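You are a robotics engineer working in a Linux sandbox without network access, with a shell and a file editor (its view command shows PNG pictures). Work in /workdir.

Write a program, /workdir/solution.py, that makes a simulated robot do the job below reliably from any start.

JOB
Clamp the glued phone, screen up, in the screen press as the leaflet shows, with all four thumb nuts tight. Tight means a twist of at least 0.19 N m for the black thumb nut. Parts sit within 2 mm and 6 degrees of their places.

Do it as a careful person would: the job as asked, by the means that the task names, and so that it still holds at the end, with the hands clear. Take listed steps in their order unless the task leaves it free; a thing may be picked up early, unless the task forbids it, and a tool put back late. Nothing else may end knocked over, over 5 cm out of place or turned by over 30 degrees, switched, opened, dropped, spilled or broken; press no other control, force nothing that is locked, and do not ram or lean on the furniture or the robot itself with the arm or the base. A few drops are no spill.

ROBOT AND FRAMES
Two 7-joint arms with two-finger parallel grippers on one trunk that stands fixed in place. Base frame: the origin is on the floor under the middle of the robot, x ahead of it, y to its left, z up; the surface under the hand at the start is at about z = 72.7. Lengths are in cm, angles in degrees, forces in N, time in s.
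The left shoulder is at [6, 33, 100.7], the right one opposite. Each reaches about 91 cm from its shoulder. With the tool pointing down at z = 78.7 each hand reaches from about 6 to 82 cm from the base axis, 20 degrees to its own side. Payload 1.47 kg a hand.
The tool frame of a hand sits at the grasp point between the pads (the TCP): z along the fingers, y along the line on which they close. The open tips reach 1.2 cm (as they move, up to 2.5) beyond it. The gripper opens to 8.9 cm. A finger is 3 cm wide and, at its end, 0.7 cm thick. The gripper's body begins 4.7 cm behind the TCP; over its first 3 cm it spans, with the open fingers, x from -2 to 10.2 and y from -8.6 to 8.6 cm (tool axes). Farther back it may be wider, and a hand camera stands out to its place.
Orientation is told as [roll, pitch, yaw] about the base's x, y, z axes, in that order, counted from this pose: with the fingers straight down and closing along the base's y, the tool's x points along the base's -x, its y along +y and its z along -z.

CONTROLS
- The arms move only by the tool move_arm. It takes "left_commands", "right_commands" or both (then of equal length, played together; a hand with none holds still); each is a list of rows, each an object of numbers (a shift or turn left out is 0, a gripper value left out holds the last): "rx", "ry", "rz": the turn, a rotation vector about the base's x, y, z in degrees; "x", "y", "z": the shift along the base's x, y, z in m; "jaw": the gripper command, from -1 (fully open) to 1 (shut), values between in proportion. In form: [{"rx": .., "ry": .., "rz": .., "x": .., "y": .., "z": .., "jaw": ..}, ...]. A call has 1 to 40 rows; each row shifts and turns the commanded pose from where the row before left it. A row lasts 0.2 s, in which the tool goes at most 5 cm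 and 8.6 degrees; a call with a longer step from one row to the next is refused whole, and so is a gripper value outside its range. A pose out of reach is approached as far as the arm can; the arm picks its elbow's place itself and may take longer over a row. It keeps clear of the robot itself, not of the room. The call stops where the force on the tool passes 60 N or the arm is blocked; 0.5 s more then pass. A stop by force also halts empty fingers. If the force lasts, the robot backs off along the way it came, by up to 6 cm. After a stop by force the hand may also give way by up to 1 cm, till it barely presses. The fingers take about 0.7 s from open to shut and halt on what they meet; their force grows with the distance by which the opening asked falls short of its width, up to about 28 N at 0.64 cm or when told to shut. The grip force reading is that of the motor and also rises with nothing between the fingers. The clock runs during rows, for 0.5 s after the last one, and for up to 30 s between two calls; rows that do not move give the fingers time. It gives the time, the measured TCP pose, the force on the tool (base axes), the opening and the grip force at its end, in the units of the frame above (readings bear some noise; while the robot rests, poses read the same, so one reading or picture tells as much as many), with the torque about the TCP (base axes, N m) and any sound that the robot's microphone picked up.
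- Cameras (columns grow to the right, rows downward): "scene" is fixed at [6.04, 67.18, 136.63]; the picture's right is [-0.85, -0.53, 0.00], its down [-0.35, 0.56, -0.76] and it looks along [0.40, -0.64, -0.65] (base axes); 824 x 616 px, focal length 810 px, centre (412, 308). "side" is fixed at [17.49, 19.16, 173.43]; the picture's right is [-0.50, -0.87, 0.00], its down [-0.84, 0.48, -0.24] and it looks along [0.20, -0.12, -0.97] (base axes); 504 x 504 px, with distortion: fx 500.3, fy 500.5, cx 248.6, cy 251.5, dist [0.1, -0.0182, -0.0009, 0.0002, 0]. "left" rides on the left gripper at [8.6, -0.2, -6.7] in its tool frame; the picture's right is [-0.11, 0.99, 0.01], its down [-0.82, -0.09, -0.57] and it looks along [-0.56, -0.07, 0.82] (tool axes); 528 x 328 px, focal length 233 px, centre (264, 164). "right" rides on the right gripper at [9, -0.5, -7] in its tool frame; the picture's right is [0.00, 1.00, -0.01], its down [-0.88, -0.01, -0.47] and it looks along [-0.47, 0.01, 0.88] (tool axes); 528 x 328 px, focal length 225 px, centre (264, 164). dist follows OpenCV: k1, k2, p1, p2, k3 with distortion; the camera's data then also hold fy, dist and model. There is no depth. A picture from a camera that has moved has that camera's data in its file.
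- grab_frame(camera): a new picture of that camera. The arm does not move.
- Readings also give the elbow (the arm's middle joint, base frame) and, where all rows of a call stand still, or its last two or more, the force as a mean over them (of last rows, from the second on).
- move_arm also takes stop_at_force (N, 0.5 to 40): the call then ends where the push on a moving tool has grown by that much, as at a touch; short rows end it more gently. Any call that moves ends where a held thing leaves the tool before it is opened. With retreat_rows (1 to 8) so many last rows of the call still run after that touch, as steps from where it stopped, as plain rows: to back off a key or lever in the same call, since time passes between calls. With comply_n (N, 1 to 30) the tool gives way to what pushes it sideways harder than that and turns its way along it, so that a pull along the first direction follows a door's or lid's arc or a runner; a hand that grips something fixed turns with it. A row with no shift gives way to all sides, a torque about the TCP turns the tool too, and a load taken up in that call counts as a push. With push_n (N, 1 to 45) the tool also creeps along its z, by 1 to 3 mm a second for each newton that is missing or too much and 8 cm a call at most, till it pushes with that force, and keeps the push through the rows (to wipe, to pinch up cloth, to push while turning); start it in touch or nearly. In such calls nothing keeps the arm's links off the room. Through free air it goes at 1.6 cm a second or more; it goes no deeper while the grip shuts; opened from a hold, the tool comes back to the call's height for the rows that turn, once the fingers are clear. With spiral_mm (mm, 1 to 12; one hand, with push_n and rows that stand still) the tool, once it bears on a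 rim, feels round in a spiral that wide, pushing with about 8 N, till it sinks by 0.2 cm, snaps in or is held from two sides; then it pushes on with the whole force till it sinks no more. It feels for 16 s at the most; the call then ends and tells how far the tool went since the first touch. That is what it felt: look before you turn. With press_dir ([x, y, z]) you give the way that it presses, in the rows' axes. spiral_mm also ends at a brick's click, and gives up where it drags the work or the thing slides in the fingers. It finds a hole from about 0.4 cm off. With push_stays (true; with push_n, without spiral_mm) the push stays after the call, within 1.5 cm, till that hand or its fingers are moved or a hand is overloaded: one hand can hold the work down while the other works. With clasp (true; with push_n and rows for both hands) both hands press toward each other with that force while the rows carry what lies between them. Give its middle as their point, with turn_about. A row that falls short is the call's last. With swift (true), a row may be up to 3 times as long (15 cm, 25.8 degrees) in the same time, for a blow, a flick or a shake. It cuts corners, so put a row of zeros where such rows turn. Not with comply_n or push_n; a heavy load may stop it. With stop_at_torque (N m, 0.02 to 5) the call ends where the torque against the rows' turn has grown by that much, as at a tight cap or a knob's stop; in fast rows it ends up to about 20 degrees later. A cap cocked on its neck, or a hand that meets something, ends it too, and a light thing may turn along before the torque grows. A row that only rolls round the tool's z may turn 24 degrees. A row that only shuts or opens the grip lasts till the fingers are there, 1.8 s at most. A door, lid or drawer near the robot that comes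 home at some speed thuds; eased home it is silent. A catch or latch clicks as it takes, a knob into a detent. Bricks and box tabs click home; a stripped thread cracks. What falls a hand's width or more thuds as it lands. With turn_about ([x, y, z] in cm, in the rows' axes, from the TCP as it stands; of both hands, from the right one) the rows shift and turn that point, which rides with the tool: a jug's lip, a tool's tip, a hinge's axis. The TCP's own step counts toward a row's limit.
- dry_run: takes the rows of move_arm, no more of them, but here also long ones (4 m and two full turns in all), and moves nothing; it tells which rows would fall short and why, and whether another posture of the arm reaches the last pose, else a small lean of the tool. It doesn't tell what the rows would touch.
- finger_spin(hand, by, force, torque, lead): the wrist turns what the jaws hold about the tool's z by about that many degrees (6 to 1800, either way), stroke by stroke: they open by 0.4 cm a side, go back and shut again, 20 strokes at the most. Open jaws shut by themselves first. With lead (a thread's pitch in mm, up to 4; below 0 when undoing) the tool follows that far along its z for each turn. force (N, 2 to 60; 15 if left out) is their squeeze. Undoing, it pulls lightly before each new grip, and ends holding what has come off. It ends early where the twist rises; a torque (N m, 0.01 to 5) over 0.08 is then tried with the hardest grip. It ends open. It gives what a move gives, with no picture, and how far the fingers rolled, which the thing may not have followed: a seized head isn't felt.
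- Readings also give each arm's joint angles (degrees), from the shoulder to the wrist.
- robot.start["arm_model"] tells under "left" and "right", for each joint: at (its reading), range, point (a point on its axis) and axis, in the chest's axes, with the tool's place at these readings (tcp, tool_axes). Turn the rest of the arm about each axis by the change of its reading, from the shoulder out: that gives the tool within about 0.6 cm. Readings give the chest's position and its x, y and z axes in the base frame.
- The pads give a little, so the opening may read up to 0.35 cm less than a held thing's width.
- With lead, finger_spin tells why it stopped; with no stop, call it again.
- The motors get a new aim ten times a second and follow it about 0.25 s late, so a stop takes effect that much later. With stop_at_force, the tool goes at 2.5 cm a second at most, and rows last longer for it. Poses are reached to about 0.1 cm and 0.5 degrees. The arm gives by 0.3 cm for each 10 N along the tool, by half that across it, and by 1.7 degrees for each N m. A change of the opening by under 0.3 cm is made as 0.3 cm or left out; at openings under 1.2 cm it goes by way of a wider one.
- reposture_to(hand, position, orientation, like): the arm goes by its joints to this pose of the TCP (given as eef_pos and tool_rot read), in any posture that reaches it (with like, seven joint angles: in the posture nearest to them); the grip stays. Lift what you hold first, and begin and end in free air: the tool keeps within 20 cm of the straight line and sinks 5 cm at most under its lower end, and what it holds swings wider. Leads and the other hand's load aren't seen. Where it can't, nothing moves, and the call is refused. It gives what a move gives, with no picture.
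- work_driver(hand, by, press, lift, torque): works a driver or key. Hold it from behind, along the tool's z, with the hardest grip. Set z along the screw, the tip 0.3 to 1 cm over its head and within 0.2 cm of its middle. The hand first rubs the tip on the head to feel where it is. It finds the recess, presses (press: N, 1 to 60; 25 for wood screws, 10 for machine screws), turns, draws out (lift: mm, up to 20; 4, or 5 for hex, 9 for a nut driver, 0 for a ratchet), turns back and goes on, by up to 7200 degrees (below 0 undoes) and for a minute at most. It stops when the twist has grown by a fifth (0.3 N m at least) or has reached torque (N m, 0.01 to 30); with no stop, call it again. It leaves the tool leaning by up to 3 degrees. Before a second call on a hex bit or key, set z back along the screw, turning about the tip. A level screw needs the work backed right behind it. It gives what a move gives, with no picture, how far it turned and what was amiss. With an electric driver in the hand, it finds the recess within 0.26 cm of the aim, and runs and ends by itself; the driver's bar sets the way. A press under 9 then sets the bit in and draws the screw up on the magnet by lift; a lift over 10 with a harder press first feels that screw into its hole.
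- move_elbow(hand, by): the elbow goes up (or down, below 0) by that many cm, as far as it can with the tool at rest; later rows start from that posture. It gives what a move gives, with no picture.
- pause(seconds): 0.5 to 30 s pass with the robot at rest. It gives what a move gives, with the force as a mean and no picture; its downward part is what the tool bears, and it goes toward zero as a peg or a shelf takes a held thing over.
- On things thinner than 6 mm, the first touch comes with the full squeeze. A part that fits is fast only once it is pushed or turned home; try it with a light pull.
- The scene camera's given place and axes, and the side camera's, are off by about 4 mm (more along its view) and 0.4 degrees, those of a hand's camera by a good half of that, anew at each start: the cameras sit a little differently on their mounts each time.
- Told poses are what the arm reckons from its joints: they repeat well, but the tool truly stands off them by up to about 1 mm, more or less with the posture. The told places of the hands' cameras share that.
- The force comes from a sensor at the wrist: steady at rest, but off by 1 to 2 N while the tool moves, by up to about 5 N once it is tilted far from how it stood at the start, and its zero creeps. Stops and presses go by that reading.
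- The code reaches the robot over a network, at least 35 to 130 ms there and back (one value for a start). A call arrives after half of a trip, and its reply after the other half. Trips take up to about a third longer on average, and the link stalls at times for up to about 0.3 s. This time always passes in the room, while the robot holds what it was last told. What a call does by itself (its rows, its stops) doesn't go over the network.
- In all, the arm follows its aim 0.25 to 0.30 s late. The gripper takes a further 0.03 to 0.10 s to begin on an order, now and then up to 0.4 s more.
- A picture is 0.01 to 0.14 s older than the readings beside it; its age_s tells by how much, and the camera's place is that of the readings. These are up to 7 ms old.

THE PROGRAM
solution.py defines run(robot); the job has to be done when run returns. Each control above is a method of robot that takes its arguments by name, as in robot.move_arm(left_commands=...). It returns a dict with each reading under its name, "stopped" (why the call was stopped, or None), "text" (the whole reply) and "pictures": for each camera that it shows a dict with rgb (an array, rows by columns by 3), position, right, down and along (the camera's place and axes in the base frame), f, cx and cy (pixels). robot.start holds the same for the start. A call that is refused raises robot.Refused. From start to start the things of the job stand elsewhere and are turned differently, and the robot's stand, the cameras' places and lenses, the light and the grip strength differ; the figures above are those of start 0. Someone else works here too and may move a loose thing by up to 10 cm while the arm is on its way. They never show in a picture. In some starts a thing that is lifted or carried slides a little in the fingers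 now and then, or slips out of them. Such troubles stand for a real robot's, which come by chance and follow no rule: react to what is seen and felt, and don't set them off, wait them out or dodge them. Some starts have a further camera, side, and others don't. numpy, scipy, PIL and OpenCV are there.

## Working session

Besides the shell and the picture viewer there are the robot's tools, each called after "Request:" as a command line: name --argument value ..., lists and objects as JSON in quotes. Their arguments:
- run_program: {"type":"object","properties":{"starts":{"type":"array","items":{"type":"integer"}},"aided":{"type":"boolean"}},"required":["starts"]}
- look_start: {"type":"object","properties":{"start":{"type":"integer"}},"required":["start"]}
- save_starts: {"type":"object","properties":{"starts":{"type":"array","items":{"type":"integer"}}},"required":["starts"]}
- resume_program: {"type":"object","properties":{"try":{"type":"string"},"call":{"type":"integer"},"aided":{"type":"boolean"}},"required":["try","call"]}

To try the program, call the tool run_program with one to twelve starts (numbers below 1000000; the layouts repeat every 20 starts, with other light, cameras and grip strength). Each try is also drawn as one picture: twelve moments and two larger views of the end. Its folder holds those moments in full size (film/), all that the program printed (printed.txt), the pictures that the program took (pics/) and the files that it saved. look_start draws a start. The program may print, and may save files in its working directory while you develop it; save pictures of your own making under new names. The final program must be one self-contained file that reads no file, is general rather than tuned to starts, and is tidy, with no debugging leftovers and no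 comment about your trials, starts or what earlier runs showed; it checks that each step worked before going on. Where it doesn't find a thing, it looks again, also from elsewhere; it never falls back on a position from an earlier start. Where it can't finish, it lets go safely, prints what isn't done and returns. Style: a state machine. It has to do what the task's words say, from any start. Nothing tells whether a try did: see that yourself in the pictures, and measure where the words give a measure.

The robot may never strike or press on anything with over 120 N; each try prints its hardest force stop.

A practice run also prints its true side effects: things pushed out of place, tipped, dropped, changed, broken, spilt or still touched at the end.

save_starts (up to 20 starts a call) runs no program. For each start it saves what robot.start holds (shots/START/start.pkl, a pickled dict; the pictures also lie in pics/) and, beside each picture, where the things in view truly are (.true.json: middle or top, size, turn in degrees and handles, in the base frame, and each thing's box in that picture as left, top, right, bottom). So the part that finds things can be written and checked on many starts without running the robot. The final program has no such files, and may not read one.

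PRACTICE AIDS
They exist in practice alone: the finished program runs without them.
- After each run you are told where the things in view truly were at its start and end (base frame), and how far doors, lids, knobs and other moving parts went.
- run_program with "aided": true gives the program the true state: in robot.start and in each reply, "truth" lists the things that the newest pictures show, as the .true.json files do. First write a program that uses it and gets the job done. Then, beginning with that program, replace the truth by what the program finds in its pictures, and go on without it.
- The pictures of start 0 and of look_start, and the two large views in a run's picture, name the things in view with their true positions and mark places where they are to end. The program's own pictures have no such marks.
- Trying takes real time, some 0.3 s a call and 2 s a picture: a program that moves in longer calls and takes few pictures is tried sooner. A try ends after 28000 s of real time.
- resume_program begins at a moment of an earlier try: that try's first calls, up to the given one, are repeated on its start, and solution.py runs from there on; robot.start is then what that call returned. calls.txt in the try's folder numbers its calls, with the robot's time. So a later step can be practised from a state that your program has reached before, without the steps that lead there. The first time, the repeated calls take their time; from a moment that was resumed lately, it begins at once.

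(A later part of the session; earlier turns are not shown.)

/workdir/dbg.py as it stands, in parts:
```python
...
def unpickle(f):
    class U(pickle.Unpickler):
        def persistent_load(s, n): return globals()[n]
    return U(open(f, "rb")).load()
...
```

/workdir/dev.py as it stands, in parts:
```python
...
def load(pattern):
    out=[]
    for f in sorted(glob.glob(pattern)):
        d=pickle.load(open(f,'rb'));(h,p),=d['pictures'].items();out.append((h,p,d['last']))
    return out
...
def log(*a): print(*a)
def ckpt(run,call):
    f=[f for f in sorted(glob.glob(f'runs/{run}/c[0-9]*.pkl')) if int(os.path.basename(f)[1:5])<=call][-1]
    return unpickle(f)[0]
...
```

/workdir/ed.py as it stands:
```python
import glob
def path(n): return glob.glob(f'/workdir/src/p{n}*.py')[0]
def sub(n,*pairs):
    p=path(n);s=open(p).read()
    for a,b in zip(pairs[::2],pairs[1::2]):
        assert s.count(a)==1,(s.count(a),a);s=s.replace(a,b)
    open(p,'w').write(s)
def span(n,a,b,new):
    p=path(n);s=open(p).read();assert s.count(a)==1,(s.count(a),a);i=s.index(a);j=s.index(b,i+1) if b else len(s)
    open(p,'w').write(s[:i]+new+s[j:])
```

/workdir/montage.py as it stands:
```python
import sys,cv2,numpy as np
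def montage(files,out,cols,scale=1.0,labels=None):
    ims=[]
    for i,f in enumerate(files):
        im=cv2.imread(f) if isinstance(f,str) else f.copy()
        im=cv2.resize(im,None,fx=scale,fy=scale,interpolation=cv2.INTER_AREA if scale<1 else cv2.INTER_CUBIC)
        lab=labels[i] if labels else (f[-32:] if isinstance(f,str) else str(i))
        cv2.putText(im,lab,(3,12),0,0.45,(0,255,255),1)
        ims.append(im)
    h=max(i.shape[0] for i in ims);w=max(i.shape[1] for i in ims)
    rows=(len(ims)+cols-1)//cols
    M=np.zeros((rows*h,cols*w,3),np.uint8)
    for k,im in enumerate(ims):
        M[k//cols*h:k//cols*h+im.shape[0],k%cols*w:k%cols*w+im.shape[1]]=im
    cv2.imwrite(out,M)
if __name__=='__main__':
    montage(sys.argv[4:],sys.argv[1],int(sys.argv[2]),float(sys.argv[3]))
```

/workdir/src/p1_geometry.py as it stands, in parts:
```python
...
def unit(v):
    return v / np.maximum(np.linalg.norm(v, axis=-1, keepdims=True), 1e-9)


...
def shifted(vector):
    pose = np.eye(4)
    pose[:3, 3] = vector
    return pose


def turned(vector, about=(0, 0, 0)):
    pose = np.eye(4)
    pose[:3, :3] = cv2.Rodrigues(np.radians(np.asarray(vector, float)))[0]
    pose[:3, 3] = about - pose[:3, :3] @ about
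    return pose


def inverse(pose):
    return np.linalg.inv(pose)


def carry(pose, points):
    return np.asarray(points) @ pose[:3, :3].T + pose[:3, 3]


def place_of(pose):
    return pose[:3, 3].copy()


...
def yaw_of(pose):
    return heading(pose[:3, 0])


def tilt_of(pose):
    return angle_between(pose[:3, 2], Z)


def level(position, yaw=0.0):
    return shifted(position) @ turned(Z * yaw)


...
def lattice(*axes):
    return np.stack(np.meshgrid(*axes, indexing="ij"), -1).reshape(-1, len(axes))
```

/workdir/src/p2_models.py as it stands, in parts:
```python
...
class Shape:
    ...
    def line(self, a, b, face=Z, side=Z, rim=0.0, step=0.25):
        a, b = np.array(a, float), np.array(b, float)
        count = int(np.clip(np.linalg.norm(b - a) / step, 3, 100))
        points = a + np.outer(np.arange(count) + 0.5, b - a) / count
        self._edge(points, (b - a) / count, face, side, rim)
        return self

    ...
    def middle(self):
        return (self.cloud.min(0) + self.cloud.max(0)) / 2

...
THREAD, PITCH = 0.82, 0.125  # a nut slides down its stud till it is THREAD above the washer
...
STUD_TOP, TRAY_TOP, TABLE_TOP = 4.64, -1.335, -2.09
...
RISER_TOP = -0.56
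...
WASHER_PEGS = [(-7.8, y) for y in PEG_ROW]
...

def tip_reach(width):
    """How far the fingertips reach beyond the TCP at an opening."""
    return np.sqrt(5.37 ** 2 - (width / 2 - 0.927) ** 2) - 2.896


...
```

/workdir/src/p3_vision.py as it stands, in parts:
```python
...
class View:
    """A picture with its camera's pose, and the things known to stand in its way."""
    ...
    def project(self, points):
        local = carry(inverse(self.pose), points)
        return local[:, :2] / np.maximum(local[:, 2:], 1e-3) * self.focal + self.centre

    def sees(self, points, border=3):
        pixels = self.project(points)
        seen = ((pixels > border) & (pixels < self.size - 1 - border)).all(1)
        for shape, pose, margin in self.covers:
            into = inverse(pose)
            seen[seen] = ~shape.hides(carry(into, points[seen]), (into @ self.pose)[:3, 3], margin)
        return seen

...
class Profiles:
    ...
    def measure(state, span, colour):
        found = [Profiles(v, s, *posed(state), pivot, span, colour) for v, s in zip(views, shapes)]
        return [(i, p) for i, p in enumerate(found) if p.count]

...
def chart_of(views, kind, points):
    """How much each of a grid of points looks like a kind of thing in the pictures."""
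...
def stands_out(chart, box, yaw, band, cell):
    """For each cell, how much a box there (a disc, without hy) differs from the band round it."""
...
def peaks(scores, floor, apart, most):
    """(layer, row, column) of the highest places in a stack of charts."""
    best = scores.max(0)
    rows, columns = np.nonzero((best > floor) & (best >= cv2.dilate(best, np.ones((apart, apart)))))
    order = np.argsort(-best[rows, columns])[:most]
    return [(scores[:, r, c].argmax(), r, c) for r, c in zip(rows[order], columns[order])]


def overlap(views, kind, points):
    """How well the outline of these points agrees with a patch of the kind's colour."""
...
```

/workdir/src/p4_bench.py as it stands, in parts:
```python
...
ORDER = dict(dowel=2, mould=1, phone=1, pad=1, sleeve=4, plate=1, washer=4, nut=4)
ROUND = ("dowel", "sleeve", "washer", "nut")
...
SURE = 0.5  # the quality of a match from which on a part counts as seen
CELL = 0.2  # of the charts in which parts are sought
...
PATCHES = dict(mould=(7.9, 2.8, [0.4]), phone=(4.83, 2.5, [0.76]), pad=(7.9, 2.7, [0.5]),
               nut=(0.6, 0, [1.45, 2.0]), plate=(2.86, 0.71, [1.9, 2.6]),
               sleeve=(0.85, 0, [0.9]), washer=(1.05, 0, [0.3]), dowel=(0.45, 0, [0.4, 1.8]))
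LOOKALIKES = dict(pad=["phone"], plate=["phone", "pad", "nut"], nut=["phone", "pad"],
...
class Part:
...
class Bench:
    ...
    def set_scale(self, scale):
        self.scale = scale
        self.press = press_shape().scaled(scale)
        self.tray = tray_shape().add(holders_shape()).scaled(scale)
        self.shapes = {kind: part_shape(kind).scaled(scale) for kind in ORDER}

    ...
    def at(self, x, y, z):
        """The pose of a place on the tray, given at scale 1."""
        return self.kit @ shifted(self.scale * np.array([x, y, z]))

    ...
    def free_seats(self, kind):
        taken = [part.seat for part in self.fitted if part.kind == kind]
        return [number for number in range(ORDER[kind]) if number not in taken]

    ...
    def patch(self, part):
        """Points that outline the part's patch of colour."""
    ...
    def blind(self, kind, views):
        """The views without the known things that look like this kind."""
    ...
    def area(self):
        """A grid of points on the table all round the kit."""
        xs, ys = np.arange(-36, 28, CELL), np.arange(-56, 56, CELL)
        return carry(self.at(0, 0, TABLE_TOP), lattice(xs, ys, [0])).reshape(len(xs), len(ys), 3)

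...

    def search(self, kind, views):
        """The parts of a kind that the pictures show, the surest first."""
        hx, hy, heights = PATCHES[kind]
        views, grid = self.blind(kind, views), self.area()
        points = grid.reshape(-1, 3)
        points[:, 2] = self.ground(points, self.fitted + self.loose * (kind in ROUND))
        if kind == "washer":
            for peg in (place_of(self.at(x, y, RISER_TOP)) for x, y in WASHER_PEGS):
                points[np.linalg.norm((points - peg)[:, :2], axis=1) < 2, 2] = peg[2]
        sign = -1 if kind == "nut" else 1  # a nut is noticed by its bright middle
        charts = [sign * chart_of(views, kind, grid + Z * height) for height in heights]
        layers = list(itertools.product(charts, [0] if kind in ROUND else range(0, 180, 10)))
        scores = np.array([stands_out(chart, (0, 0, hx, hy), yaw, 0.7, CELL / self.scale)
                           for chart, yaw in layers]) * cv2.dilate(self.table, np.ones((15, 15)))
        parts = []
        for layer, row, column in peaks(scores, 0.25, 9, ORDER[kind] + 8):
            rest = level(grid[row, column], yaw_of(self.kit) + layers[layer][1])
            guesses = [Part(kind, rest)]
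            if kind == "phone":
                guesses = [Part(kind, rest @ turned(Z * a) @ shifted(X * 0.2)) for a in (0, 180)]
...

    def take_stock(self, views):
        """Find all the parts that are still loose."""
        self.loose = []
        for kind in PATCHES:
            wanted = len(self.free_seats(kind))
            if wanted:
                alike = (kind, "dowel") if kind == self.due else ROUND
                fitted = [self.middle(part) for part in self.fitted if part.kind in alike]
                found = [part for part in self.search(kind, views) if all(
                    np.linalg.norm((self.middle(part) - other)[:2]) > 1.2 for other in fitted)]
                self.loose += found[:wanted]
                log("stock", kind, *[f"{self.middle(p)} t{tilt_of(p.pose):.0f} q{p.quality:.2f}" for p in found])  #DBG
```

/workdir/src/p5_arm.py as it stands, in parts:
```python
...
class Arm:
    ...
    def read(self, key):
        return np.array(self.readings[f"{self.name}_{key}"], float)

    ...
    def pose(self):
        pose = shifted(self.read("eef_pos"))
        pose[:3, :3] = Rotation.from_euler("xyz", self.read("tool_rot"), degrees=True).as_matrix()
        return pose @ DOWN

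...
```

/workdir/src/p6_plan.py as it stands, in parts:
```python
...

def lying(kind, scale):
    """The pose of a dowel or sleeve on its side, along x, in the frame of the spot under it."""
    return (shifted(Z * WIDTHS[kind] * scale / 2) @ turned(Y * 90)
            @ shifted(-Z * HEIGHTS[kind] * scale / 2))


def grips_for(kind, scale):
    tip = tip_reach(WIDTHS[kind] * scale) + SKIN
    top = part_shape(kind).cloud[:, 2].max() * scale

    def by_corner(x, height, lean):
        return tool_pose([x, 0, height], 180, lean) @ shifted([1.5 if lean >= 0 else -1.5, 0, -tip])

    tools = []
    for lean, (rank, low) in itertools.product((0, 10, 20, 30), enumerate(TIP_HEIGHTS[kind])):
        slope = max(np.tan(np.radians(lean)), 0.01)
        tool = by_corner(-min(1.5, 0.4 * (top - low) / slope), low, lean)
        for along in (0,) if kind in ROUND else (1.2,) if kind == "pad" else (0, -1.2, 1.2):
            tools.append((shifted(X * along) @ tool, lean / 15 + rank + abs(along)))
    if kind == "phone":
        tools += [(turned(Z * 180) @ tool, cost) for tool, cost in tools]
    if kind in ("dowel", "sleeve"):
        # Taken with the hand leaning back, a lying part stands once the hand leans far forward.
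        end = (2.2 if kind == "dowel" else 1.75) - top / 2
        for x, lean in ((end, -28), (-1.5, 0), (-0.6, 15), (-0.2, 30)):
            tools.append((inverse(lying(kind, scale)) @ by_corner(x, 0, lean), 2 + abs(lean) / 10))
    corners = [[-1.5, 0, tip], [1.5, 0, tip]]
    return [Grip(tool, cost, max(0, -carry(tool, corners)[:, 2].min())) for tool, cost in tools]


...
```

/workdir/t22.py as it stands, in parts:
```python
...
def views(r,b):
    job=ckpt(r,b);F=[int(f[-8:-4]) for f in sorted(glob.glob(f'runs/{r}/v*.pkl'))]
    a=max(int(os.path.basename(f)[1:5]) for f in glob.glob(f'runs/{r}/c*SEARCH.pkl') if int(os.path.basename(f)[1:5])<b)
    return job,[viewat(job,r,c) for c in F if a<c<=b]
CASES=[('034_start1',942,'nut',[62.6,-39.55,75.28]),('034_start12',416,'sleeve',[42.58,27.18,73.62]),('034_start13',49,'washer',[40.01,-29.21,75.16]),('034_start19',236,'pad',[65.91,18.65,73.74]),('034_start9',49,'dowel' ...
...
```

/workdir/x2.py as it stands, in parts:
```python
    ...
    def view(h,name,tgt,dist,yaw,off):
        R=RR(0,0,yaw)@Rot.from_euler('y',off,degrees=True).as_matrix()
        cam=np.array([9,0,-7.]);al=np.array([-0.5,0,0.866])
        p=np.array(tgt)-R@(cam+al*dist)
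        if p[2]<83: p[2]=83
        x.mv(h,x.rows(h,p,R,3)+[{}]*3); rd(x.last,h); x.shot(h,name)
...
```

View /workdir/tmp/m.png

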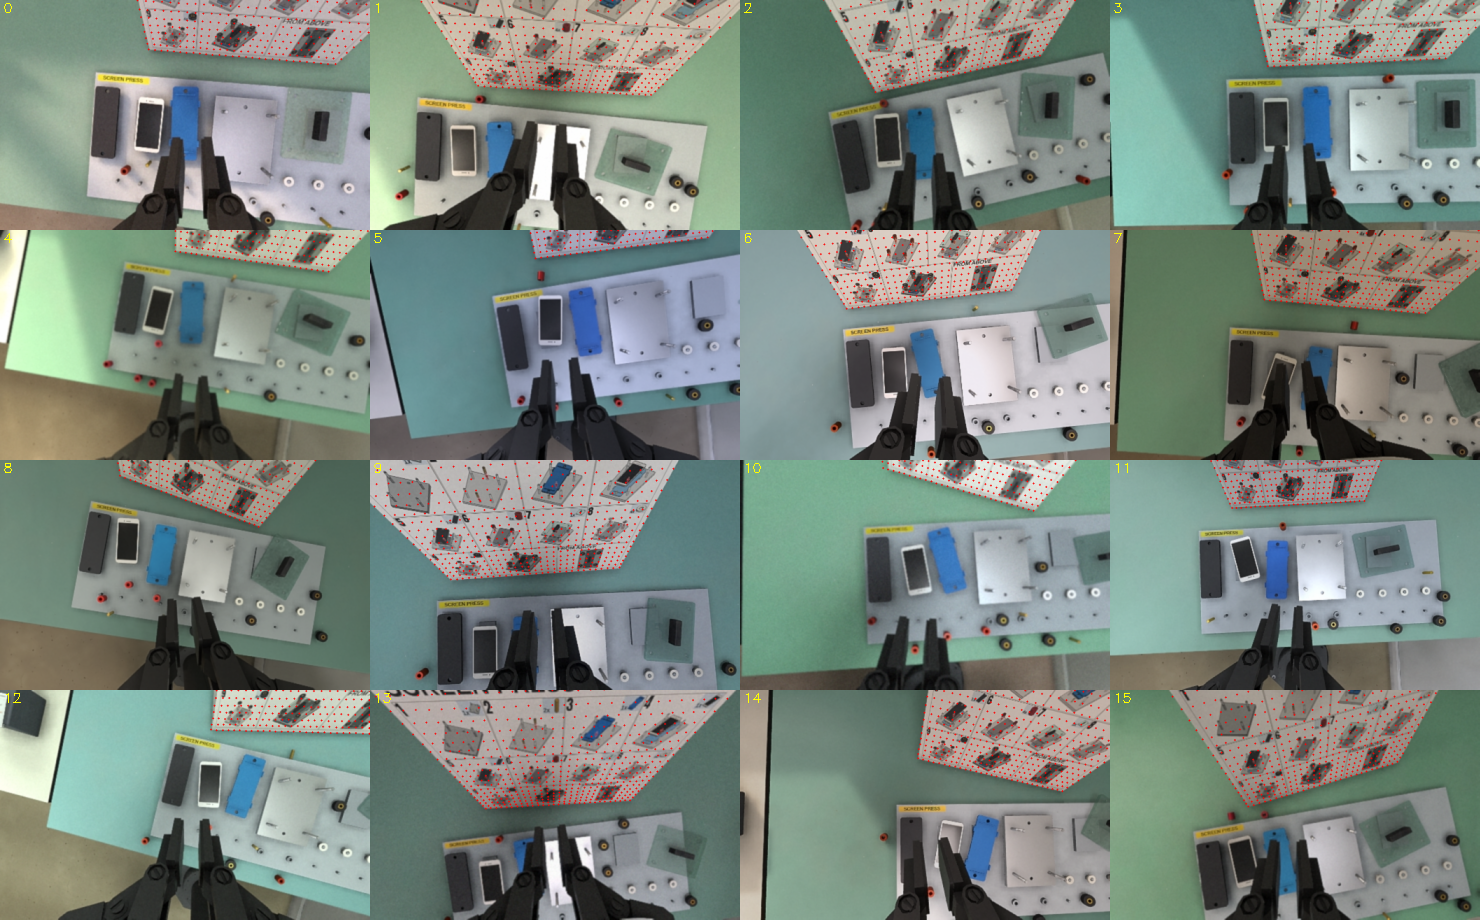

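```bash
cd /workdir && cat > t26.py <<'E'
from t22 import *
import dev
for r,b,k,c in CASES:
    job,V=views(r,b);B=job.bench;c=np.array(c);B.set_scale(B.scale)
    order=list(PATCHES);B.loose=[p for p in B.loose if order.index(p.kind)<order.index(k)]
    m0=B.measure;print('==',r,k,c)
    def m(p,*a,**kw):
        o=m0(p,*a,**kw)
        if np.linalg.norm(B.middle(p)-c)<3: print('  ',B.middle(p),round(tilt_of(p.pose)),round(yaw_of(p.pose)),'->',B.middle(o),round(tilt_of(o.pose)),round(yaw_of(o.pose)),np.array(o.detail),round(o.quality,2))
        return o
    B.measure=m
    t=time.time();F=B.search(k,V);print(len(F),round(time.time()-t,1))
E
python t26.py
```

```text
== 034_start1 nut [ 62.6  -39.55  75.28]
3 1.6
== 034_start12 sleeve [42.58 27.18 73.62]
   [42.56 27.39 73.62] 0 11 -> [42.45 27.51 73.62] 0 11 [0.62 0.62] 0.35
   [42.56 27.39 73.54] 90 31 -> [42.37 27.49 73.54] 90 32 [0.56 0.58] 0.28
3 1.3
== 034_start13 washer [ 40.01 -29.21  75.16]
3 1.0
== 034_start19 pad [65.91 18.65 73.74]
   [65.84 18.69 73.74] 0 8 -> [65.93 18.28 73.87] 4 8 [0.68 0.91] 0.46
0 1.3
== 034_start9 dowel [ 38.48 -15.4   73.42]
   [ 38.42 -15.33  73.38] 0 10 -> [ 38.41 -15.36  73.53] 0 10 [0.74 0.59] 0.47
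   [ 38.21 -15.9   72.48] 90 70 -> [ 38.11 -16.08  72.52] 90 69 [0.64 0.39] 0.23
1 1.8
== 034_start4 washer [ 62.4  -23.6   73.85]
   [ 62.57 -23.62  74.03] 0 7 -> [ 62.22 -23.5   73.43] 0 7 [0.68 0.44] 0.29
3 1.3
== 034_start7 plate [ 45.3  -27.46  74.79]
0 1.4
== 034_start7 sleeve [31.4  39.6  74.58]
   [31.57 39.56 74.58] 0 2 -> [31.46 39.83 74.58] 0 2 [0.69 0.64] 0.43
   [31.25 40.07 74.5 ] 90 122 -> [31.33 39.94 74.5 ] 90 113 [0.56 0.64] 0.38
3 1.1
```

```bash
cd /workdir && cat > t27.py <<'E'
# search regression: lowest wanted quality and best surplus quality by kind
from t22 import *
import dev,multiprocessing as mp
def one(a):
    r,b=a;job,V=views(r,b);B=job.bench;B.set_scale(B.scale);out={}
    dev.SURE=0.1
    def lg(n,kind=None,*items):
        if n=='stock':
            w=len(B.free_seats(kind));q=[float(i.split('q')[-1]) for i in items]+[0]*9;it=list(items)+['']*9
            out[kind]=(q[w-1],q[w],it[w-1],it[w]);B.loose=[p for p in B.loose if p.quality>.45]
    dev.log=lg;t=time.time();B.take_stock(V)
    return r,b,out,time.time()-t
if __name__=='__main__':
    J=[]
    for d in sorted(sum((glob.glob(f'runs/{n}_*') for n in sys.argv[1:]),[])):
        C=[int(l[1:].split(']')[0]) for l in open(d+'/log.txt') if '] again' in l];J+=[(d[5:],c) for c in sorted(set(C))[:4]]
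    cv2.setNumThreads(1)
    R=mp.Pool(2).map(one,J,1)
    for k in PATCHES:
        q=np.array([o[k][:2] for _,_,o,_ in R if k in o]);print(k,len(q),'true',np.sort(q[:,0])[:6],np.median(q[:,0]),'false',np.sort(q[:,1])[-5:])
    for r,b,o,t in R:
        for k,(a,s,i,j) in o.items():
            if a<.55 or s>.5: print(r,b,k,i,'|',j)
    print(len(R),np.mean([x[3] for x in R]))
E
export OMP_NUM_THREADS=1 OPENBLAS_NUM_THREADS=1; time python t27.py 034
```

```text
mould 20 true [0.57 0.61 0.62 0.62 0.63 0.66] 0.695 false [0.  0.  0.  0.  0.1]
phone 21 true [0.23 0.73 0.76 0.76 0.76 0.77] 0.85 false [0.35 0.35 0.36 0.41 0.43]
pad 26 true [0.46 0.53 0.6  0.65 0.74 0.76] 0.87 false [0.5  0.5  0.55 0.57 0.59]
nut 41 true [0.   0.   0.14 0.17 0.69 0.72] 0.81 false [0.16 0.16 0.23 0.23 0.24]
plate 32 true [0.15 0.25 0.25 0.39 0.75 0.75] 0.88 false [0.29 0.34 0.35 0.37 0.4 ]
sleeve 32 true [0.35 0.37 0.43 0.6  0.62 0.65] 0.8 false [0. 0. 0. 0. 0.]
washer 39 true [0.2  0.24 0.28 0.56 0.57 0.58] 0.7 false [0.26 0.26 0.27 0.28 0.28]
dowel 20 true [0.47 0.51 0.58 0.72 0.72 0.76] 0.78 false [0.35 0.36 0.38 0.45 0.5 ]
034_start1 106 nut [67.3  19.21 77.25] t1 q0.14 | 
034_start1 194 nut  | 
034_start1 231 plate [46.06  5.75 74.78] t4 q0.15 | 
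034_start12 71 sleeve [42.43 27.63 73.62] t0 q0.37 | 
034_start12 416 sleeve [42.45 27.51 73.62] t0 q0.35 | 
034_start13 49 pad [56.12 22.52 75.25] t0 q0.97 | [59.59 22.04 75.25] t0 q0.57
034_start13 49 nut  | 
034_start13 49 washer [65.72 -7.3  73.61] t0 q0.20 | [66.76 23.66 74.38] t0 q0.17
034_start16 49 pad [49.26 30.86 74.11] t4 q0.53 | [22.51  1.95 72.25] t3 q0.28
034_start19 236 pad [65.93 18.28 73.87] t4 q0.46 | [ 69.04 -10.91  74.68] t2 q0.40
034_start19 255 pad [65.91 18.65 73.74] t0 q0.86 | [44.18 -9.21 73.12] t1 q0.59
034_start19 255 nut [41.15 19.06 72.67] t0 q0.17 | [42.62  9.16 72.67] t0 q0.10
034_start19 255 plate [44.87  1.5  72.62] t11 q0.39 | [42.95 14.04 72.52] t10 q0.34
034_start4 463 washer [60.34  4.51 77.28] t0 q0.24 | [71.79  6.2  77.28] t0 q0.21
034_start4 540 washer [ 62.23 -23.49  73.43] t0 q0.28 | [71.67  6.29 77.28] t0 q0.22
034_start7 49 phone [18.28 -0.78 72.95] t9 q0.23 | [ 19.03 -17.36  73.55] t1 q0.17
034_start7 49 plate [19.14 28.58 74.6 ] t5 q0.25 | [19.23 23.08 74.13] t9 q0.23
034_start7 131 sleeve [31.46 39.83 74.58] t0 q0.43 | 
034_start7 150 plate [ 21.2  -30.5   75.66] t7 q0.25 | [19.74 11.16 74.43] t7 q0.18
034_start9 49 dowel [ 38.41 -15.36  73.53] t0 q0.47 | [57.91 29.64 73.2 ] t90 q0.24
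034_start9 111 dowel [ 38.48 -15.4   73.42] t0 q0.51 | [ 36.5  -40.01  72.48] t90 q0.24
034_start9 156 pad [48.48 26.   73.86] t0 q0.95 | [23.18 22.73 72.8 ] t0 q0.55
41 7.727674937829739
real	2m40.385s
user	5m14.245s
sys	0m1.694s
```

```bash
cd /workdir && python - <<'E'
from ed import *
span(4,"    def search(self, kind, views):","    def take_stock(",'''    def candidates(self, kind, views):
        """For each patch of the kind's colour, the poses in which a part may rest there."""
        hx, hy, heights = PATCHES[kind]
        grid, small = self.area(), kind in ROUND
        ground = self.ground(grid.reshape(-1, 3), self.fitted + self.loose * small).reshape(grid.shape[:2])
        near = np.ones((11, 11) if small else (21, 21))
        floors = [np.dstack([grid[..., :2], spill(ground, near)]) for spill in (cv2.dilate, cv2.erode)]
        charts = [chart_of(views, kind, floor + Z * height) for floor in floors for height in heights]
        layers = list(itertools.product(charts, [0] if small else range(0, 180, 10)))
        scores = np.array([stands_out(chart, (0, 0, hx, hy), yaw, 0.7, CELL / self.scale)
                           for chart, yaw in layers]) * (cv2.dilate if small else cv2.erode)(self.table, near)
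        for layer, row, column in peaks(scores, 0.2, 11, ORDER[kind] + 8):
            places = np.unique([floor[row, column] for floor in floors], axis=0)
            yield [level(place, yaw_of(self.kit) + layers[layer][1]) for place in places]
        for x, y in WASHER_PEGS if kind == "washer" else ():
            yield [self.at(x, y, RISER_TOP)]
        for number in self.free_seats(kind) if kind == self.due and small else ():
            seat = shifted(Z * THREAD * (kind == "nut")) @ self.seat(kind, number)
            yield [seat, shifted(Z * 0.4) @ seat]

    def tumbled(self, kind, views, rest):
        """The part, lying any way near a resting pose, that best covers a patch of its colour."""
        chance, parts = np.random.default_rng(0), [Part(kind, rest)]
        for way, turn in ((0.4, 60), (0.3, 30), (0.15, 15), (0.08, 8)):
            way, turn = (way, turn) if kind in ROUND else (way * np.array([1, 1, 4]), turn / 5)
            parts += [Part(kind, shifted(chance.normal(0, way, 3))
                           @ turned(chance.normal(0, turn, 3), self.middle(part)) @ part.pose)
                      for part in parts * (240 // len(parts))]
            parts = sorted(parts, key=lambda part: -overlap(views, kind, self.patch(part)))[:6]
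        return parts

    def search(self, kind, views, thorough=False):
        """The parts of a kind that the pictures show, the surest first."""
        views, parts = self.blind(kind, views), []
        for rests in self.candidates(kind, views):
            spot = place_of(rests[0]) + Z
            close = sorted(views, key=lambda view: (not view.sees(spot[None], 12)[0],
                                                    np.linalg.norm(place_of(view.pose) - spot)))[:3]
            guesses = [Part(kind, rest) for rest in rests]
            for rest in rests if kind in ("dowel", "sleeve") else ():
                guesses.append(max((Part(kind, rest @ turned(Z * a) @ shifted(X * b) @ lying(kind, self.scale))
                                    for a in range(0, 180, 20) for b in (-0.6, 0, 0.6)),
                                   key=lambda part: overlap(close, kind, self.patch(part))))
            if thorough:
                guesses += self.tumbled(kind, close, rests[-1])
            if kind == "phone":
                guesses = [Part(kind, guess.pose @ turned(Z * a) @ shifted(X * 0.2))
                           for guess in guesses for a in (0, 180)]
            parts.append(max((self.measure(guess, close) for guess in guesses), key=lambda part: part.quality))
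        found = []
        for part in sorted(parts, key=lambda p: -p.quality):
            if part.quality > SURE and all(np.linalg.norm(self.middle(part) - self.middle(p)) > 1.5 for p in found):
                found.append(part)
        return found

''')
sub(4,"nut=(0.6, 0, [1.45, 2.0])","nut=(1.4, 0, [1.1])","washer=(1.05, 0, [0.3])","washer=(1.05, 0, [0.3, 1.0])")
s=open(path(6)).read();i=s.index("def lying(");j=s.index("def grips_for");L=s[i:j]
sub(6,L,"")
sub(2,"def tip_reach(",L+"def tip_reach(")
E
export OMP_NUM_THREADS=1 OPENBLAS_NUM_THREADS=1; time python t27.py 034
```

```text
mould 20 true [0.64 0.66 0.66 0.67 0.68 0.74] 0.775 false [0. 0. 0. 0. 0.]
phone 21 true [0.66 0.71 0.75 0.84 0.84 0.85] 0.9 false [0.43 0.45 0.45 0.51 0.53]
pad 26 true [0.53 0.75 0.77 0.81 0.83 0.84] 0.935 false [0.56 0.61 0.66 0.67 0.68]
nut 41 true [0.   0.11 0.11 0.12 0.14 0.16] 0.77 false [0.23 0.24 0.24 0.26 0.29]
plate 32 true [0.77 0.78 0.79 0.8  0.8  0.82] 0.925 false [0.23 0.24 0.26 0.27 0.27]
sleeve 32 true [0.6  0.61 0.61 0.62 0.63 0.67] 0.815 false [0. 0. 0. 0. 0.]
washer 39 true [0.35 0.39 0.69 0.7  0.7  0.72] 0.79 false [0.27 0.28 0.3  0.31 0.34]
dowel 20 true [0.62 0.66 0.69 0.72 0.73 0.76] 0.84 false [0.38 0.39 0.45 0.47 0.53]
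034_start10 50 pad [61.92 20.09 74.14] t0 q0.98 | [ 44.27 -28.38  72.52] t6 q0.68
034_start10 50 nut [ 46.03 -32.49  73.06] t0 q0.17 | [ 45.36 -21.84  73.06] t0 q0.17
034_start10 273 nut [ 45.41 -21.48  73.12] t4 q0.16 | [ 67.38 -40.63  74.55] t4 q0.12
034_start10 496 nut [ 45.64 -22.22  73.31] t0 q0.14 | [ 39.83 -15.    73.12] t5 q0.11
034_start12 71 phone [56.46 14.8  74.55] t0 q0.84 | [52.65 22.06 74.21] t4 q0.51
034_start12 416 nut [ 46.22 -26.05  74.24] t5 q0.51 | 
034_start12 435 nut [ 70.87 -23.3   75.58] t6 q0.11 | 
034_start12 574 nut [ 46.19 -26.02  74.3 ] t4 q0.49 | [33.89  6.26 73.42] t0 q0.10
034_start14 49 nut [ 43.57 -29.42  75.43] t8 q0.27 | [ 61.87 -18.97  75.64] t6 q0.12
034_start14 246 pad [72.11 28.53 75.24] t0 q0.77 | [64.14  0.45 76.51] t3 q0.61
034_start14 246 nut [ 43.48 -29.31  75.25] t5 q0.24 | [ 61.65 -19.09  76.26] t10 q0.16
034_start19 50 pad [65.85 18.63 73.74] t0 q0.87 | [69.36 19.16 73.74] t0 q0.51
034_start19 236 pad [65.87 18.55 73.85] t2 q0.75 | [ 69.05 -10.75  74.45] t1 q0.67
034_start19 236 nut [ 73.48 -35.14  73.5 ] t7 q0.11 | 
034_start19 255 pad [65.9  18.64 73.74] t0 q0.88 | [ 69.08 -10.91  74.55] t5 q0.56
034_start19 255 nut [43.98  3.19 73.31] t4 q0.24 | [42.56 12.05 73.11] t1 q0.12
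034_start19 335 nut [ 73.51 -35.17  73.5 ] t7 q0.12 | 
034_start4 463 washer [ 62.19 -23.44  73.67] t0 q0.35 | [61.5  -5.06 76.77] t0 q0.34
034_start4 540 washer [ 62.26 -23.52  73.47] t0 q0.39 | [71.75  6.16 77.28] t0 q0.25
034_start5 50 nut [45.43 -2.63 73.04] t0 q0.26 | [ 33.   -32.42  73.59] t4 q0.19
034_start5 282 pad [68.23 12.12 73.86] t0 q0.97 | [71.62 11.43 73.86] t0 q0.54
034_start5 282 nut [45.51 -2.45 73.04] t0 q0.24 | [ 42.33 -14.82  72.8 ] t0 q0.20
034_start5 582 nut [45.69 -2.43 73.41] t3 q0.29 | [ 59.   -16.04  78.09] t2 q0.15
034_start7 131 pad [42.74 33.68 75.69] t7 q0.53 | [43.12 -5.85 76.05] t5 q0.31
034_start7 131 dowel [49.47  5.04 77.06] t0 q0.73 | [52.44 36.41 74.  ] t90 q0.53
034_start7 150 nut  | 
034_start8 50 nut [35.26 18.3  74.74] t4 q0.25 | [ 30.32 -46.69  74.56] t0 q0.24
034_start8 243 pad [53.99 10.79 75.37] t0 q0.96 | [ 50.49 -18.18  76.22] t3 q0.66
034_start8 243 nut [ 30.16 -46.41  74.31] t0 q0.24 | [ 46.62 -19.06  77.53] t0 q0.11
034_start8 306 nut [ 30.28 -46.45  74.56] t0 q0.24 | [ 52.99 -43.47  75.13] t6 q0.13
034_start9 49 phone [51.59 18.63 73.95] t0 q0.99 | [53.71 19.15 73.95] t0 q0.53
41 8.738162453581648
real	3m3.953s
user	5m52.773s
sys	0m3.590s
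```

```bash
cd /workdir && python - <<'E'
from ed import *
sub(4,"nut=(1.4, 0, [1.1])","nut=(0.6, 0, [1.45, 1.9])",
'''        charts = [chart_of(views, kind, floor + Z * height) for floor in floors for height in heights]
''','''        sign = -1 if kind == "nut" else 1  # a nut is noticed by its bright middle
        charts = [sign * chart_of(views, kind, floor + Z * height) for floor in floors for height in heights]
''')
import glob,numpy as np
Q={}
for f in glob.glob('runs/03[234]*/log.txt'):
    for l in open(f):
        w=l.split()
        if len(w)<3: continue
        if w[1]=='MOVE': k=w[2]
        if w[1]=='seen': Q.setdefault(k,[]).append(float(w[-1]))
for k,q in Q.items(): print(k,len(q),np.sort(q)[:8],np.median(q))
E
grep -h -B2 "is not where it was seen" runs/034*/log.txt | grep -v STATE | cut -c1-150
export OMP_NUM_THREADS=1 OPENBLAS_NUM_THREADS=1; time python t27.py 034 | grep "nut"
```

```text
dowel 100 [0.    0.564 0.584 0.608 0.67  0.677 0.679 0.685] 0.9225000000000001
mould 40 [0.71  0.717 0.732 0.746 0.753 0.761 0.765 0.765] 0.829
phone 48 [0.807 0.864 0.868 0.87  0.872 0.872 0.88  0.88 ] 0.949
pad 46 [0.882 0.884 0.898 0.903 0.912 0.912 0.913 0.925] 0.956
sleeve 135 [0.    0.    0.    0.206 0.213 0.215 0.24  0.252] 0.925
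plate 26 [0.566 0.616 0.74  0.786 0.825 0.832 0.837 0.844] 0.8815
washer 106 [0.395 0.468 0.479 0.545 0.554 0.554 0.554 0.562] 0.781
nut 90 [0.014 0.654 0.726 0.75  0.756 0.765 0.767 0.777] 0.961
[252] seen [0.03 0.08 0.  ] 0.0 [0.97 0.77] [0. 0. 0.] 0.936
[254] seen [0.04 0.01 0.  ] 0.0 [0.48 0.26] [0.08 0.01 0.  ] 0.0
[254] SETBACK the sleeve is not where it was seen 
--
[553] seen [ 0.   -0.03  0.  ] 0.0 [0.93 0.66] [ 0.01 -0.    0.  ] 0.792
[555] seen [ 0.02 -0.    0.  ] 0.0 [0.82 0.51] [0.02 0.   0.  ] 0.395
[555] SETBACK the washer is not where it was seen 
--
[574] seen [-0.1  0.1  0. ] 0.0 [1.   0.84] [0. 0. 0.] 1.0
[576] seen [-0.03 -0.02  0.  ] 0.0 [0.58 0.35] [ 0.    0.05 -0.36] 0.014
[576] SETBACK the nut is not where it was seen 
--
[314] seen [-0.03  0.04  0.  ] 0.0 [0.99 0.76] [-0. -0.  0.] 0.975
[316] seen [0.02 0.   0.  ] 0.0 [0.51 0.27] [ 0.05 -0.02  0.  ] 0.0
[316] SETBACK the sleeve is not where it was seen 
--
[285] seen [-0.02  0.01  0.  ] 0.0 [0.97 0.63] [ 0. -0.  0.] 0.853
[287] seen [ 0.03 -0.03  0.  ] 0.0 [0.45 0.21] [ 0.   -0.05  0.  ] 0.0
[287] SETBACK the sleeve is not where it was seen 
nut 41 true [0.2  0.71 0.76 0.76 0.76 0.77] 0.92 false [0.19 0.21 0.23 0.24 0.25]
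034_start19 255 nut [48.73  8.47 73.41] t0 q0.20 | [41.36 17.37 72.67] t0 q0.12
real	3m1.372s
user	5m49.905s
sys	0m3.414s
```

```bash
cd /workdir && cat > t28.py <<'E'
from dev import *
def swivel(a):
    P=a.pose;w=place_of(P)-24.7*P[:3,2]-a.shoulder;o=unit(w);e=a.read('elbow')-a.shoulder;e=e-o*(e@o);u=unit(Z-o*o[2])
    return np.degrees(np.arctan2(np.cross(u,e)@o,u@e))
for r in sys.argv[1:]:
    out=[]
    for f in sorted(glob.glob(f'runs/{r}/c*CHOOSE.pkl')+glob.glob(f'runs/{r}/c*RECOVER.pkl')):
        job=unpickle(f)[0];a=job.arm
        out.append(f"{a.name[0]}{swivel(a):.0f}"+('!' if 'RECOVER' in f else ''))
        if f.endswith(('0700_RECOVER.pkl','0171_RECOVER.pkl','0208_RECOVER.pkl')): print(f,a.read('elbow'),a.read('joint angles'),a.read('force'),place_of(a.pose),a.pose[:3,2])
    print(r,' '.join(out))
E
python t28.py 034_start14 034_start1 034_start8 034_start13 034_start16 034_start12
```

```text
runs/034_start14/c0700_RECOVER.pkl [ 14.48 -43.79 127.1 ] [-74.1  26.4  93.3 135.7 -35.1  50.9 -50.9] [ 0.  -0.3  0.3] [ 45.94 -20.92  86.13] [ 0.01  0.   -1.  ]
034_start14 r17 l-12 l-13 l-3 l-3 l-1! r21 l10 l1 l1 r38 l-19 r36 r38 r41 r38 l-16 r33 r54 r37 r53 r28! l-17 r9 r25 r11 l-22 r8 r6 r4
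runs/034_start1/c0171_RECOVER.pkl [ 23.79 -52.59 114.3 ] [ -54.3   54.3   35.    88.9   29.5   72.5 -127.8] [-0.1 -0.2  0. ] [ 60.63 -40.91  80.77] [ 0.07  0.88 -0.47]
runs/034_start1/c0208_RECOVER.pkl [ 29.69 -44.41 114.6 ] [ -24.4   52.1   -6.8   84.2   57.9   88.5 -142.6] [ 0.  -0.8  0.3] [ 60.64 -41.49  78.55] [ 0.07  0.88 -0.47]
034_start1 l-27 l-34! r5 r2 r27! l-22 r-6! l-35 r-18 r-46 l-31 l-54 l-22 l-19! r-44 r-38 l-11 r-13 r-17 l18 r-29 r-17 r-18 r-23 r-20 r-15 r7 r-11 r7 r-7 r27 r27! l9 l9! r-9 r-6 r17 r21 r20 r26
034_start8 l31 r1 r-14 r-9 r-3 r-3 r-7! l16 r-9 r-10! l16 l21 r-12 r4 r-10 r-7 r-16 r5 r-3 r-14 r-14 r-6 r-0 r0 r-1 r-1 r2 r11 r-1 r4 r8
034_start13 r-1 r9 r3 r4 l-4 l-9 l-7 l-13 l-13 r6 r39 r18 r22 r32 r-9 r-9! l-18 r48 r46 r51 r23 r46 r23 r48 r26 r49 r53 r54 r52
034_start16 r15 l-6 l-11 l-5 l-12 l-8 l-8 l-13 l-2 l-7 r14 r10 r20 r28 r22 r1! l-5 r18 r47 r-21 r-14 r-28 r-17 r-14 r-13 r-17 r-13 r-7
034_start12 l3! r13 r13 r11 r16 l-25 l-11 l-12 l-15 r21 r21! l-19 l-19! r10 l11 r18 r19 r13 r10! l-1 r3 r4 r3 r11 r10 r25 r10 r22 r12 r24 r26 r29 r19
```

```bash
cd /workdir && cat > t29.py <<'E'
from dev import *
ims=[];L=[]
for s in range(20):
    d=pickle.load(open(f'shots/{s}/start.pkl','rb'));v=View(d['pictures']['scene'])
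    xs,ys=np.arange(130,-10,-.5),np.arange(60,-110,-.5);g=lattice(xs,ys,[72.7]).reshape(len(xs),len(ys),3)
    px=v.project(g.reshape(-1,3)).reshape(*g.shape[:2],2).astype(np.float32)
    im=np.ascontiguousarray(cv2.remap(v.image,px,None,cv2.INTER_LINEAR).astype(np.uint8)[...,::-1])
    for y in (-50,-70): cv2.line(im,(int((60-y)*2),0),(int((60-y)*2),400),(0,0,255),1)
    cv2.line(im,(0,140),(400,140),(0,0,255),1)
    ims.append(im);L.append(str(s))
montage(ims,'tmp/m.png',5,.92,L)
E
python t29.py
```

```text
(no output)
```

View /workdir/tmp/m.png

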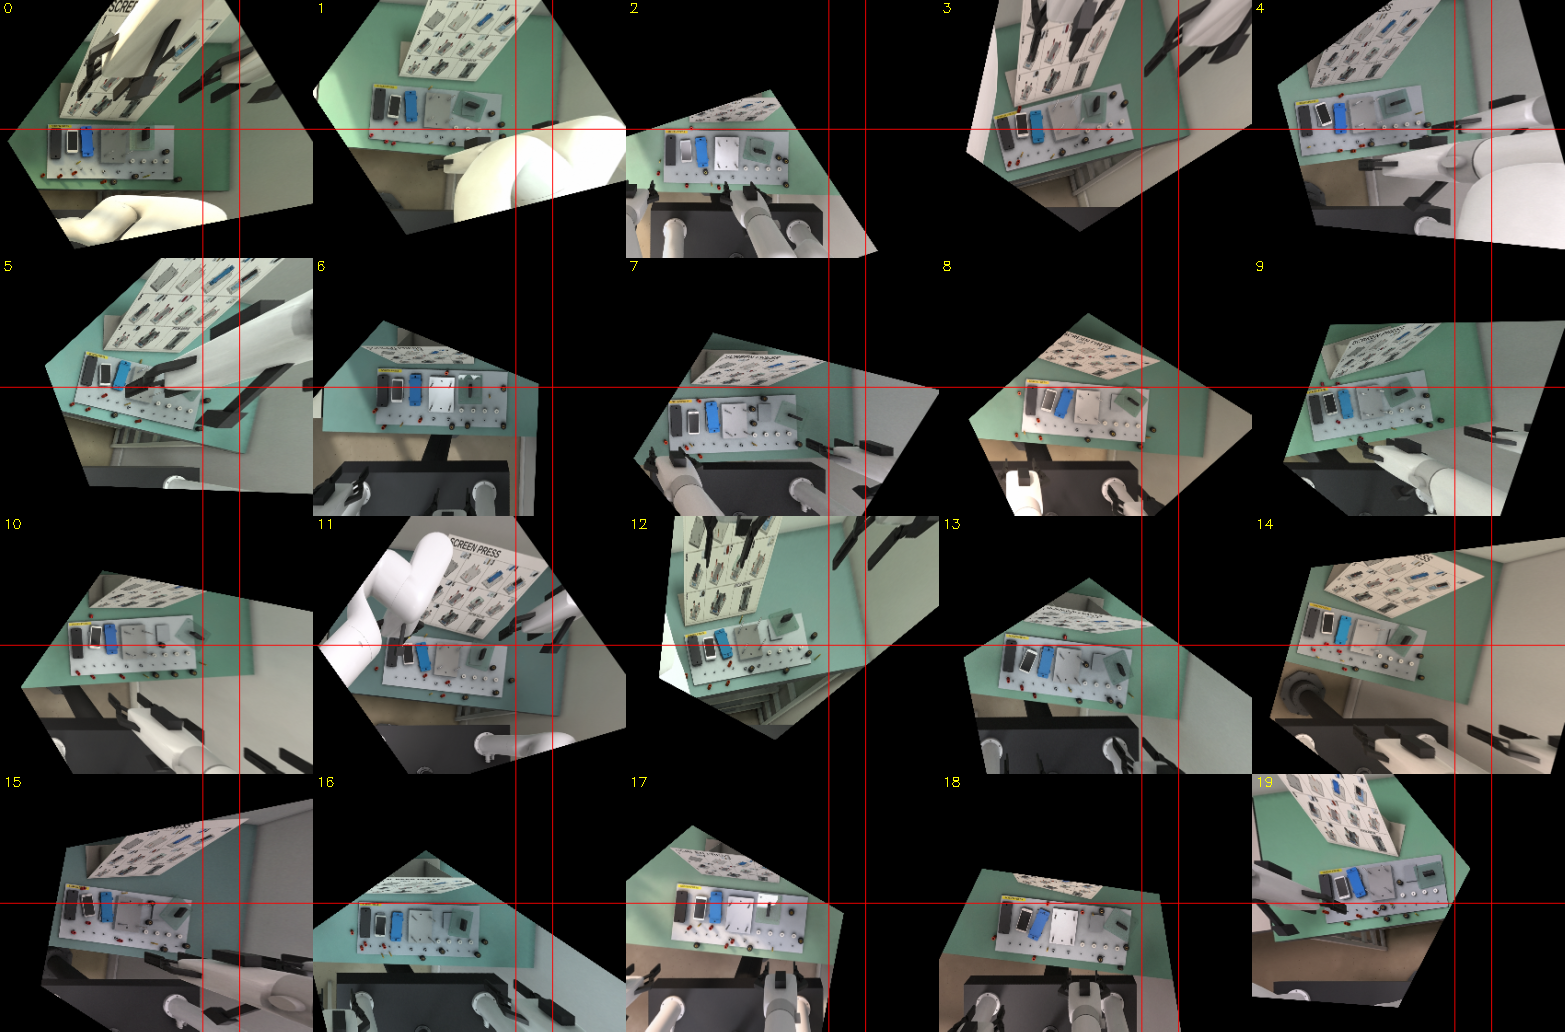

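```bash
cd /workdir && cat > t30.py <<'E'
from dev import *
ims=[];L=[]
for s in (1,4,5,7,8,9,10,12,13,14,16,19):
    r=f'034_start{s}';job=ckpt(r,60);B=job.bench;K=inverse(B.kit);E=[]
    for f in sorted(glob.glob(f'runs/{r}/v*.pkl')):
        rd=pickle.load(open(f,'rb'))['last'];E.append([int(f[-8:-4]),*carry(K,np.array(rd['right_eef_pos'])),*carry(K,np.array(rd['right_elbow'])),*carry(K,np.array(rd['left_elbow']))])
    for f in sorted(glob.glob(f'runs/{r}/c*RECOVER.pkl')):
        rd=unpickle(f)[0].arm.readings;E.append([-int(f.split('/')[-1][1:5]),*carry(K,np.array(rd['right_eef_pos'])),*carry(K,np.array(rd['right_elbow'])),*carry(K,np.array(rd['left_elbow']))])
    E=np.array(E);o=np.argsort(E[:,5]);d=pickle.load(open(f'shots/{s}/start.pkl','rb'))
    print(s,'shoulder',carry(K,np.array([6,-33,100.]))[1].round(),'start elbow',carry(K,np.array(d['right_elbow']))[1].round(),[(int(E[i,0]),round(E[i,5],1)) for i in o[:3]],'left max',E[:,8].max().round())
    v=View(d['pictures']['scene']);xs,ys=np.arange(40,-70,-.4),np.arange(80,-90,-.4);g=carry(B.at(0,0,TABLE_TOP),lattice(xs,ys,[0])).reshape(len(xs),len(ys),3)
    px=v.project(g.reshape(-1,3)).reshape(*g.shape[:2],2).astype(np.float32)
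    im=np.ascontiguousarray(cv2.remap(v.image,px,None,cv2.INTER_LINEAR).astype(np.uint8)[...,::-1])
    for y in (-60,-70): cv2.line(im,(int((80-y)*2.5),0),(int((80-y)*2.5),400),(0,0,255),1)
    ims.append(im);L.append(str(s))
montage(ims,'tmp/m.png',4,.92,L)
E
python t30.py
```

```text
1 shoulder -32.0 start elbow -36.0 [(169, np.float64(-51.2)), (-171, np.float64(-50.6)), (452, np.float64(-50.1))] left max 42.0
4 shoulder -26.0 start elbow -24.0 [(54, np.float64(-33.8)), (52, np.float64(-33.5)), (-444, np.float64(-33.3))] left max 60.0
5 shoulder -29.0 start elbow -43.0 [(578, np.float64(-46.3)), (576, np.float64(-46.3)), (582, np.float64(-46.3))] left max 40.0
7 shoulder -35.0 start elbow -32.0 [(17, np.float64(-33.0)), (19, np.float64(-32.3)), (15, np.float64(-32.3))] left max 37.0
8 shoulder -19.0 start elbow -27.0 [(304, np.float64(-40.0)), (306, np.float64(-40.0)), (302, np.float64(-40.0))] left max 67.0
9 shoulder -21.0 start elbow -37.0 [(426, np.float64(-36.9)), (428, np.float64(-36.9)), (430, np.float64(-36.9))] left max 60.0
10 shoulder -20.0 start elbow -24.0 [(494, np.float64(-30.7)), (490, np.float64(-30.7)), (492, np.float64(-30.7))] left max 64.0
12 shoulder -16.0 start elbow -21.0 [(527, np.float64(-25.1)), (76, np.float64(-24.9)), (525, np.float64(-23.6))] left max 58.0
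13 shoulder -31.0 start elbow -34.0 [(458, np.float64(-57.2)), (465, np.float64(-55.5)), (469, np.float64(-55.5))] left max 34.0
14 shoulder -46.0 start elbow -48.0 [(-700, np.float64(-54.6)), (485, np.float64(-50.3)), (426, np.float64(-50.1))] left max 23.0
16 shoulder -36.0 start elbow -33.0 [(824, np.float64(-48.1)), (672, np.float64(-45.4)), (826, np.float64(-44.1))] left max 34.0
19 shoulder -13.0 start elbow -20.0 [(496, np.float64(-20.0)), (686, np.float64(-20.0)), (494, np.float64(-19.5))] left max 60.0
```

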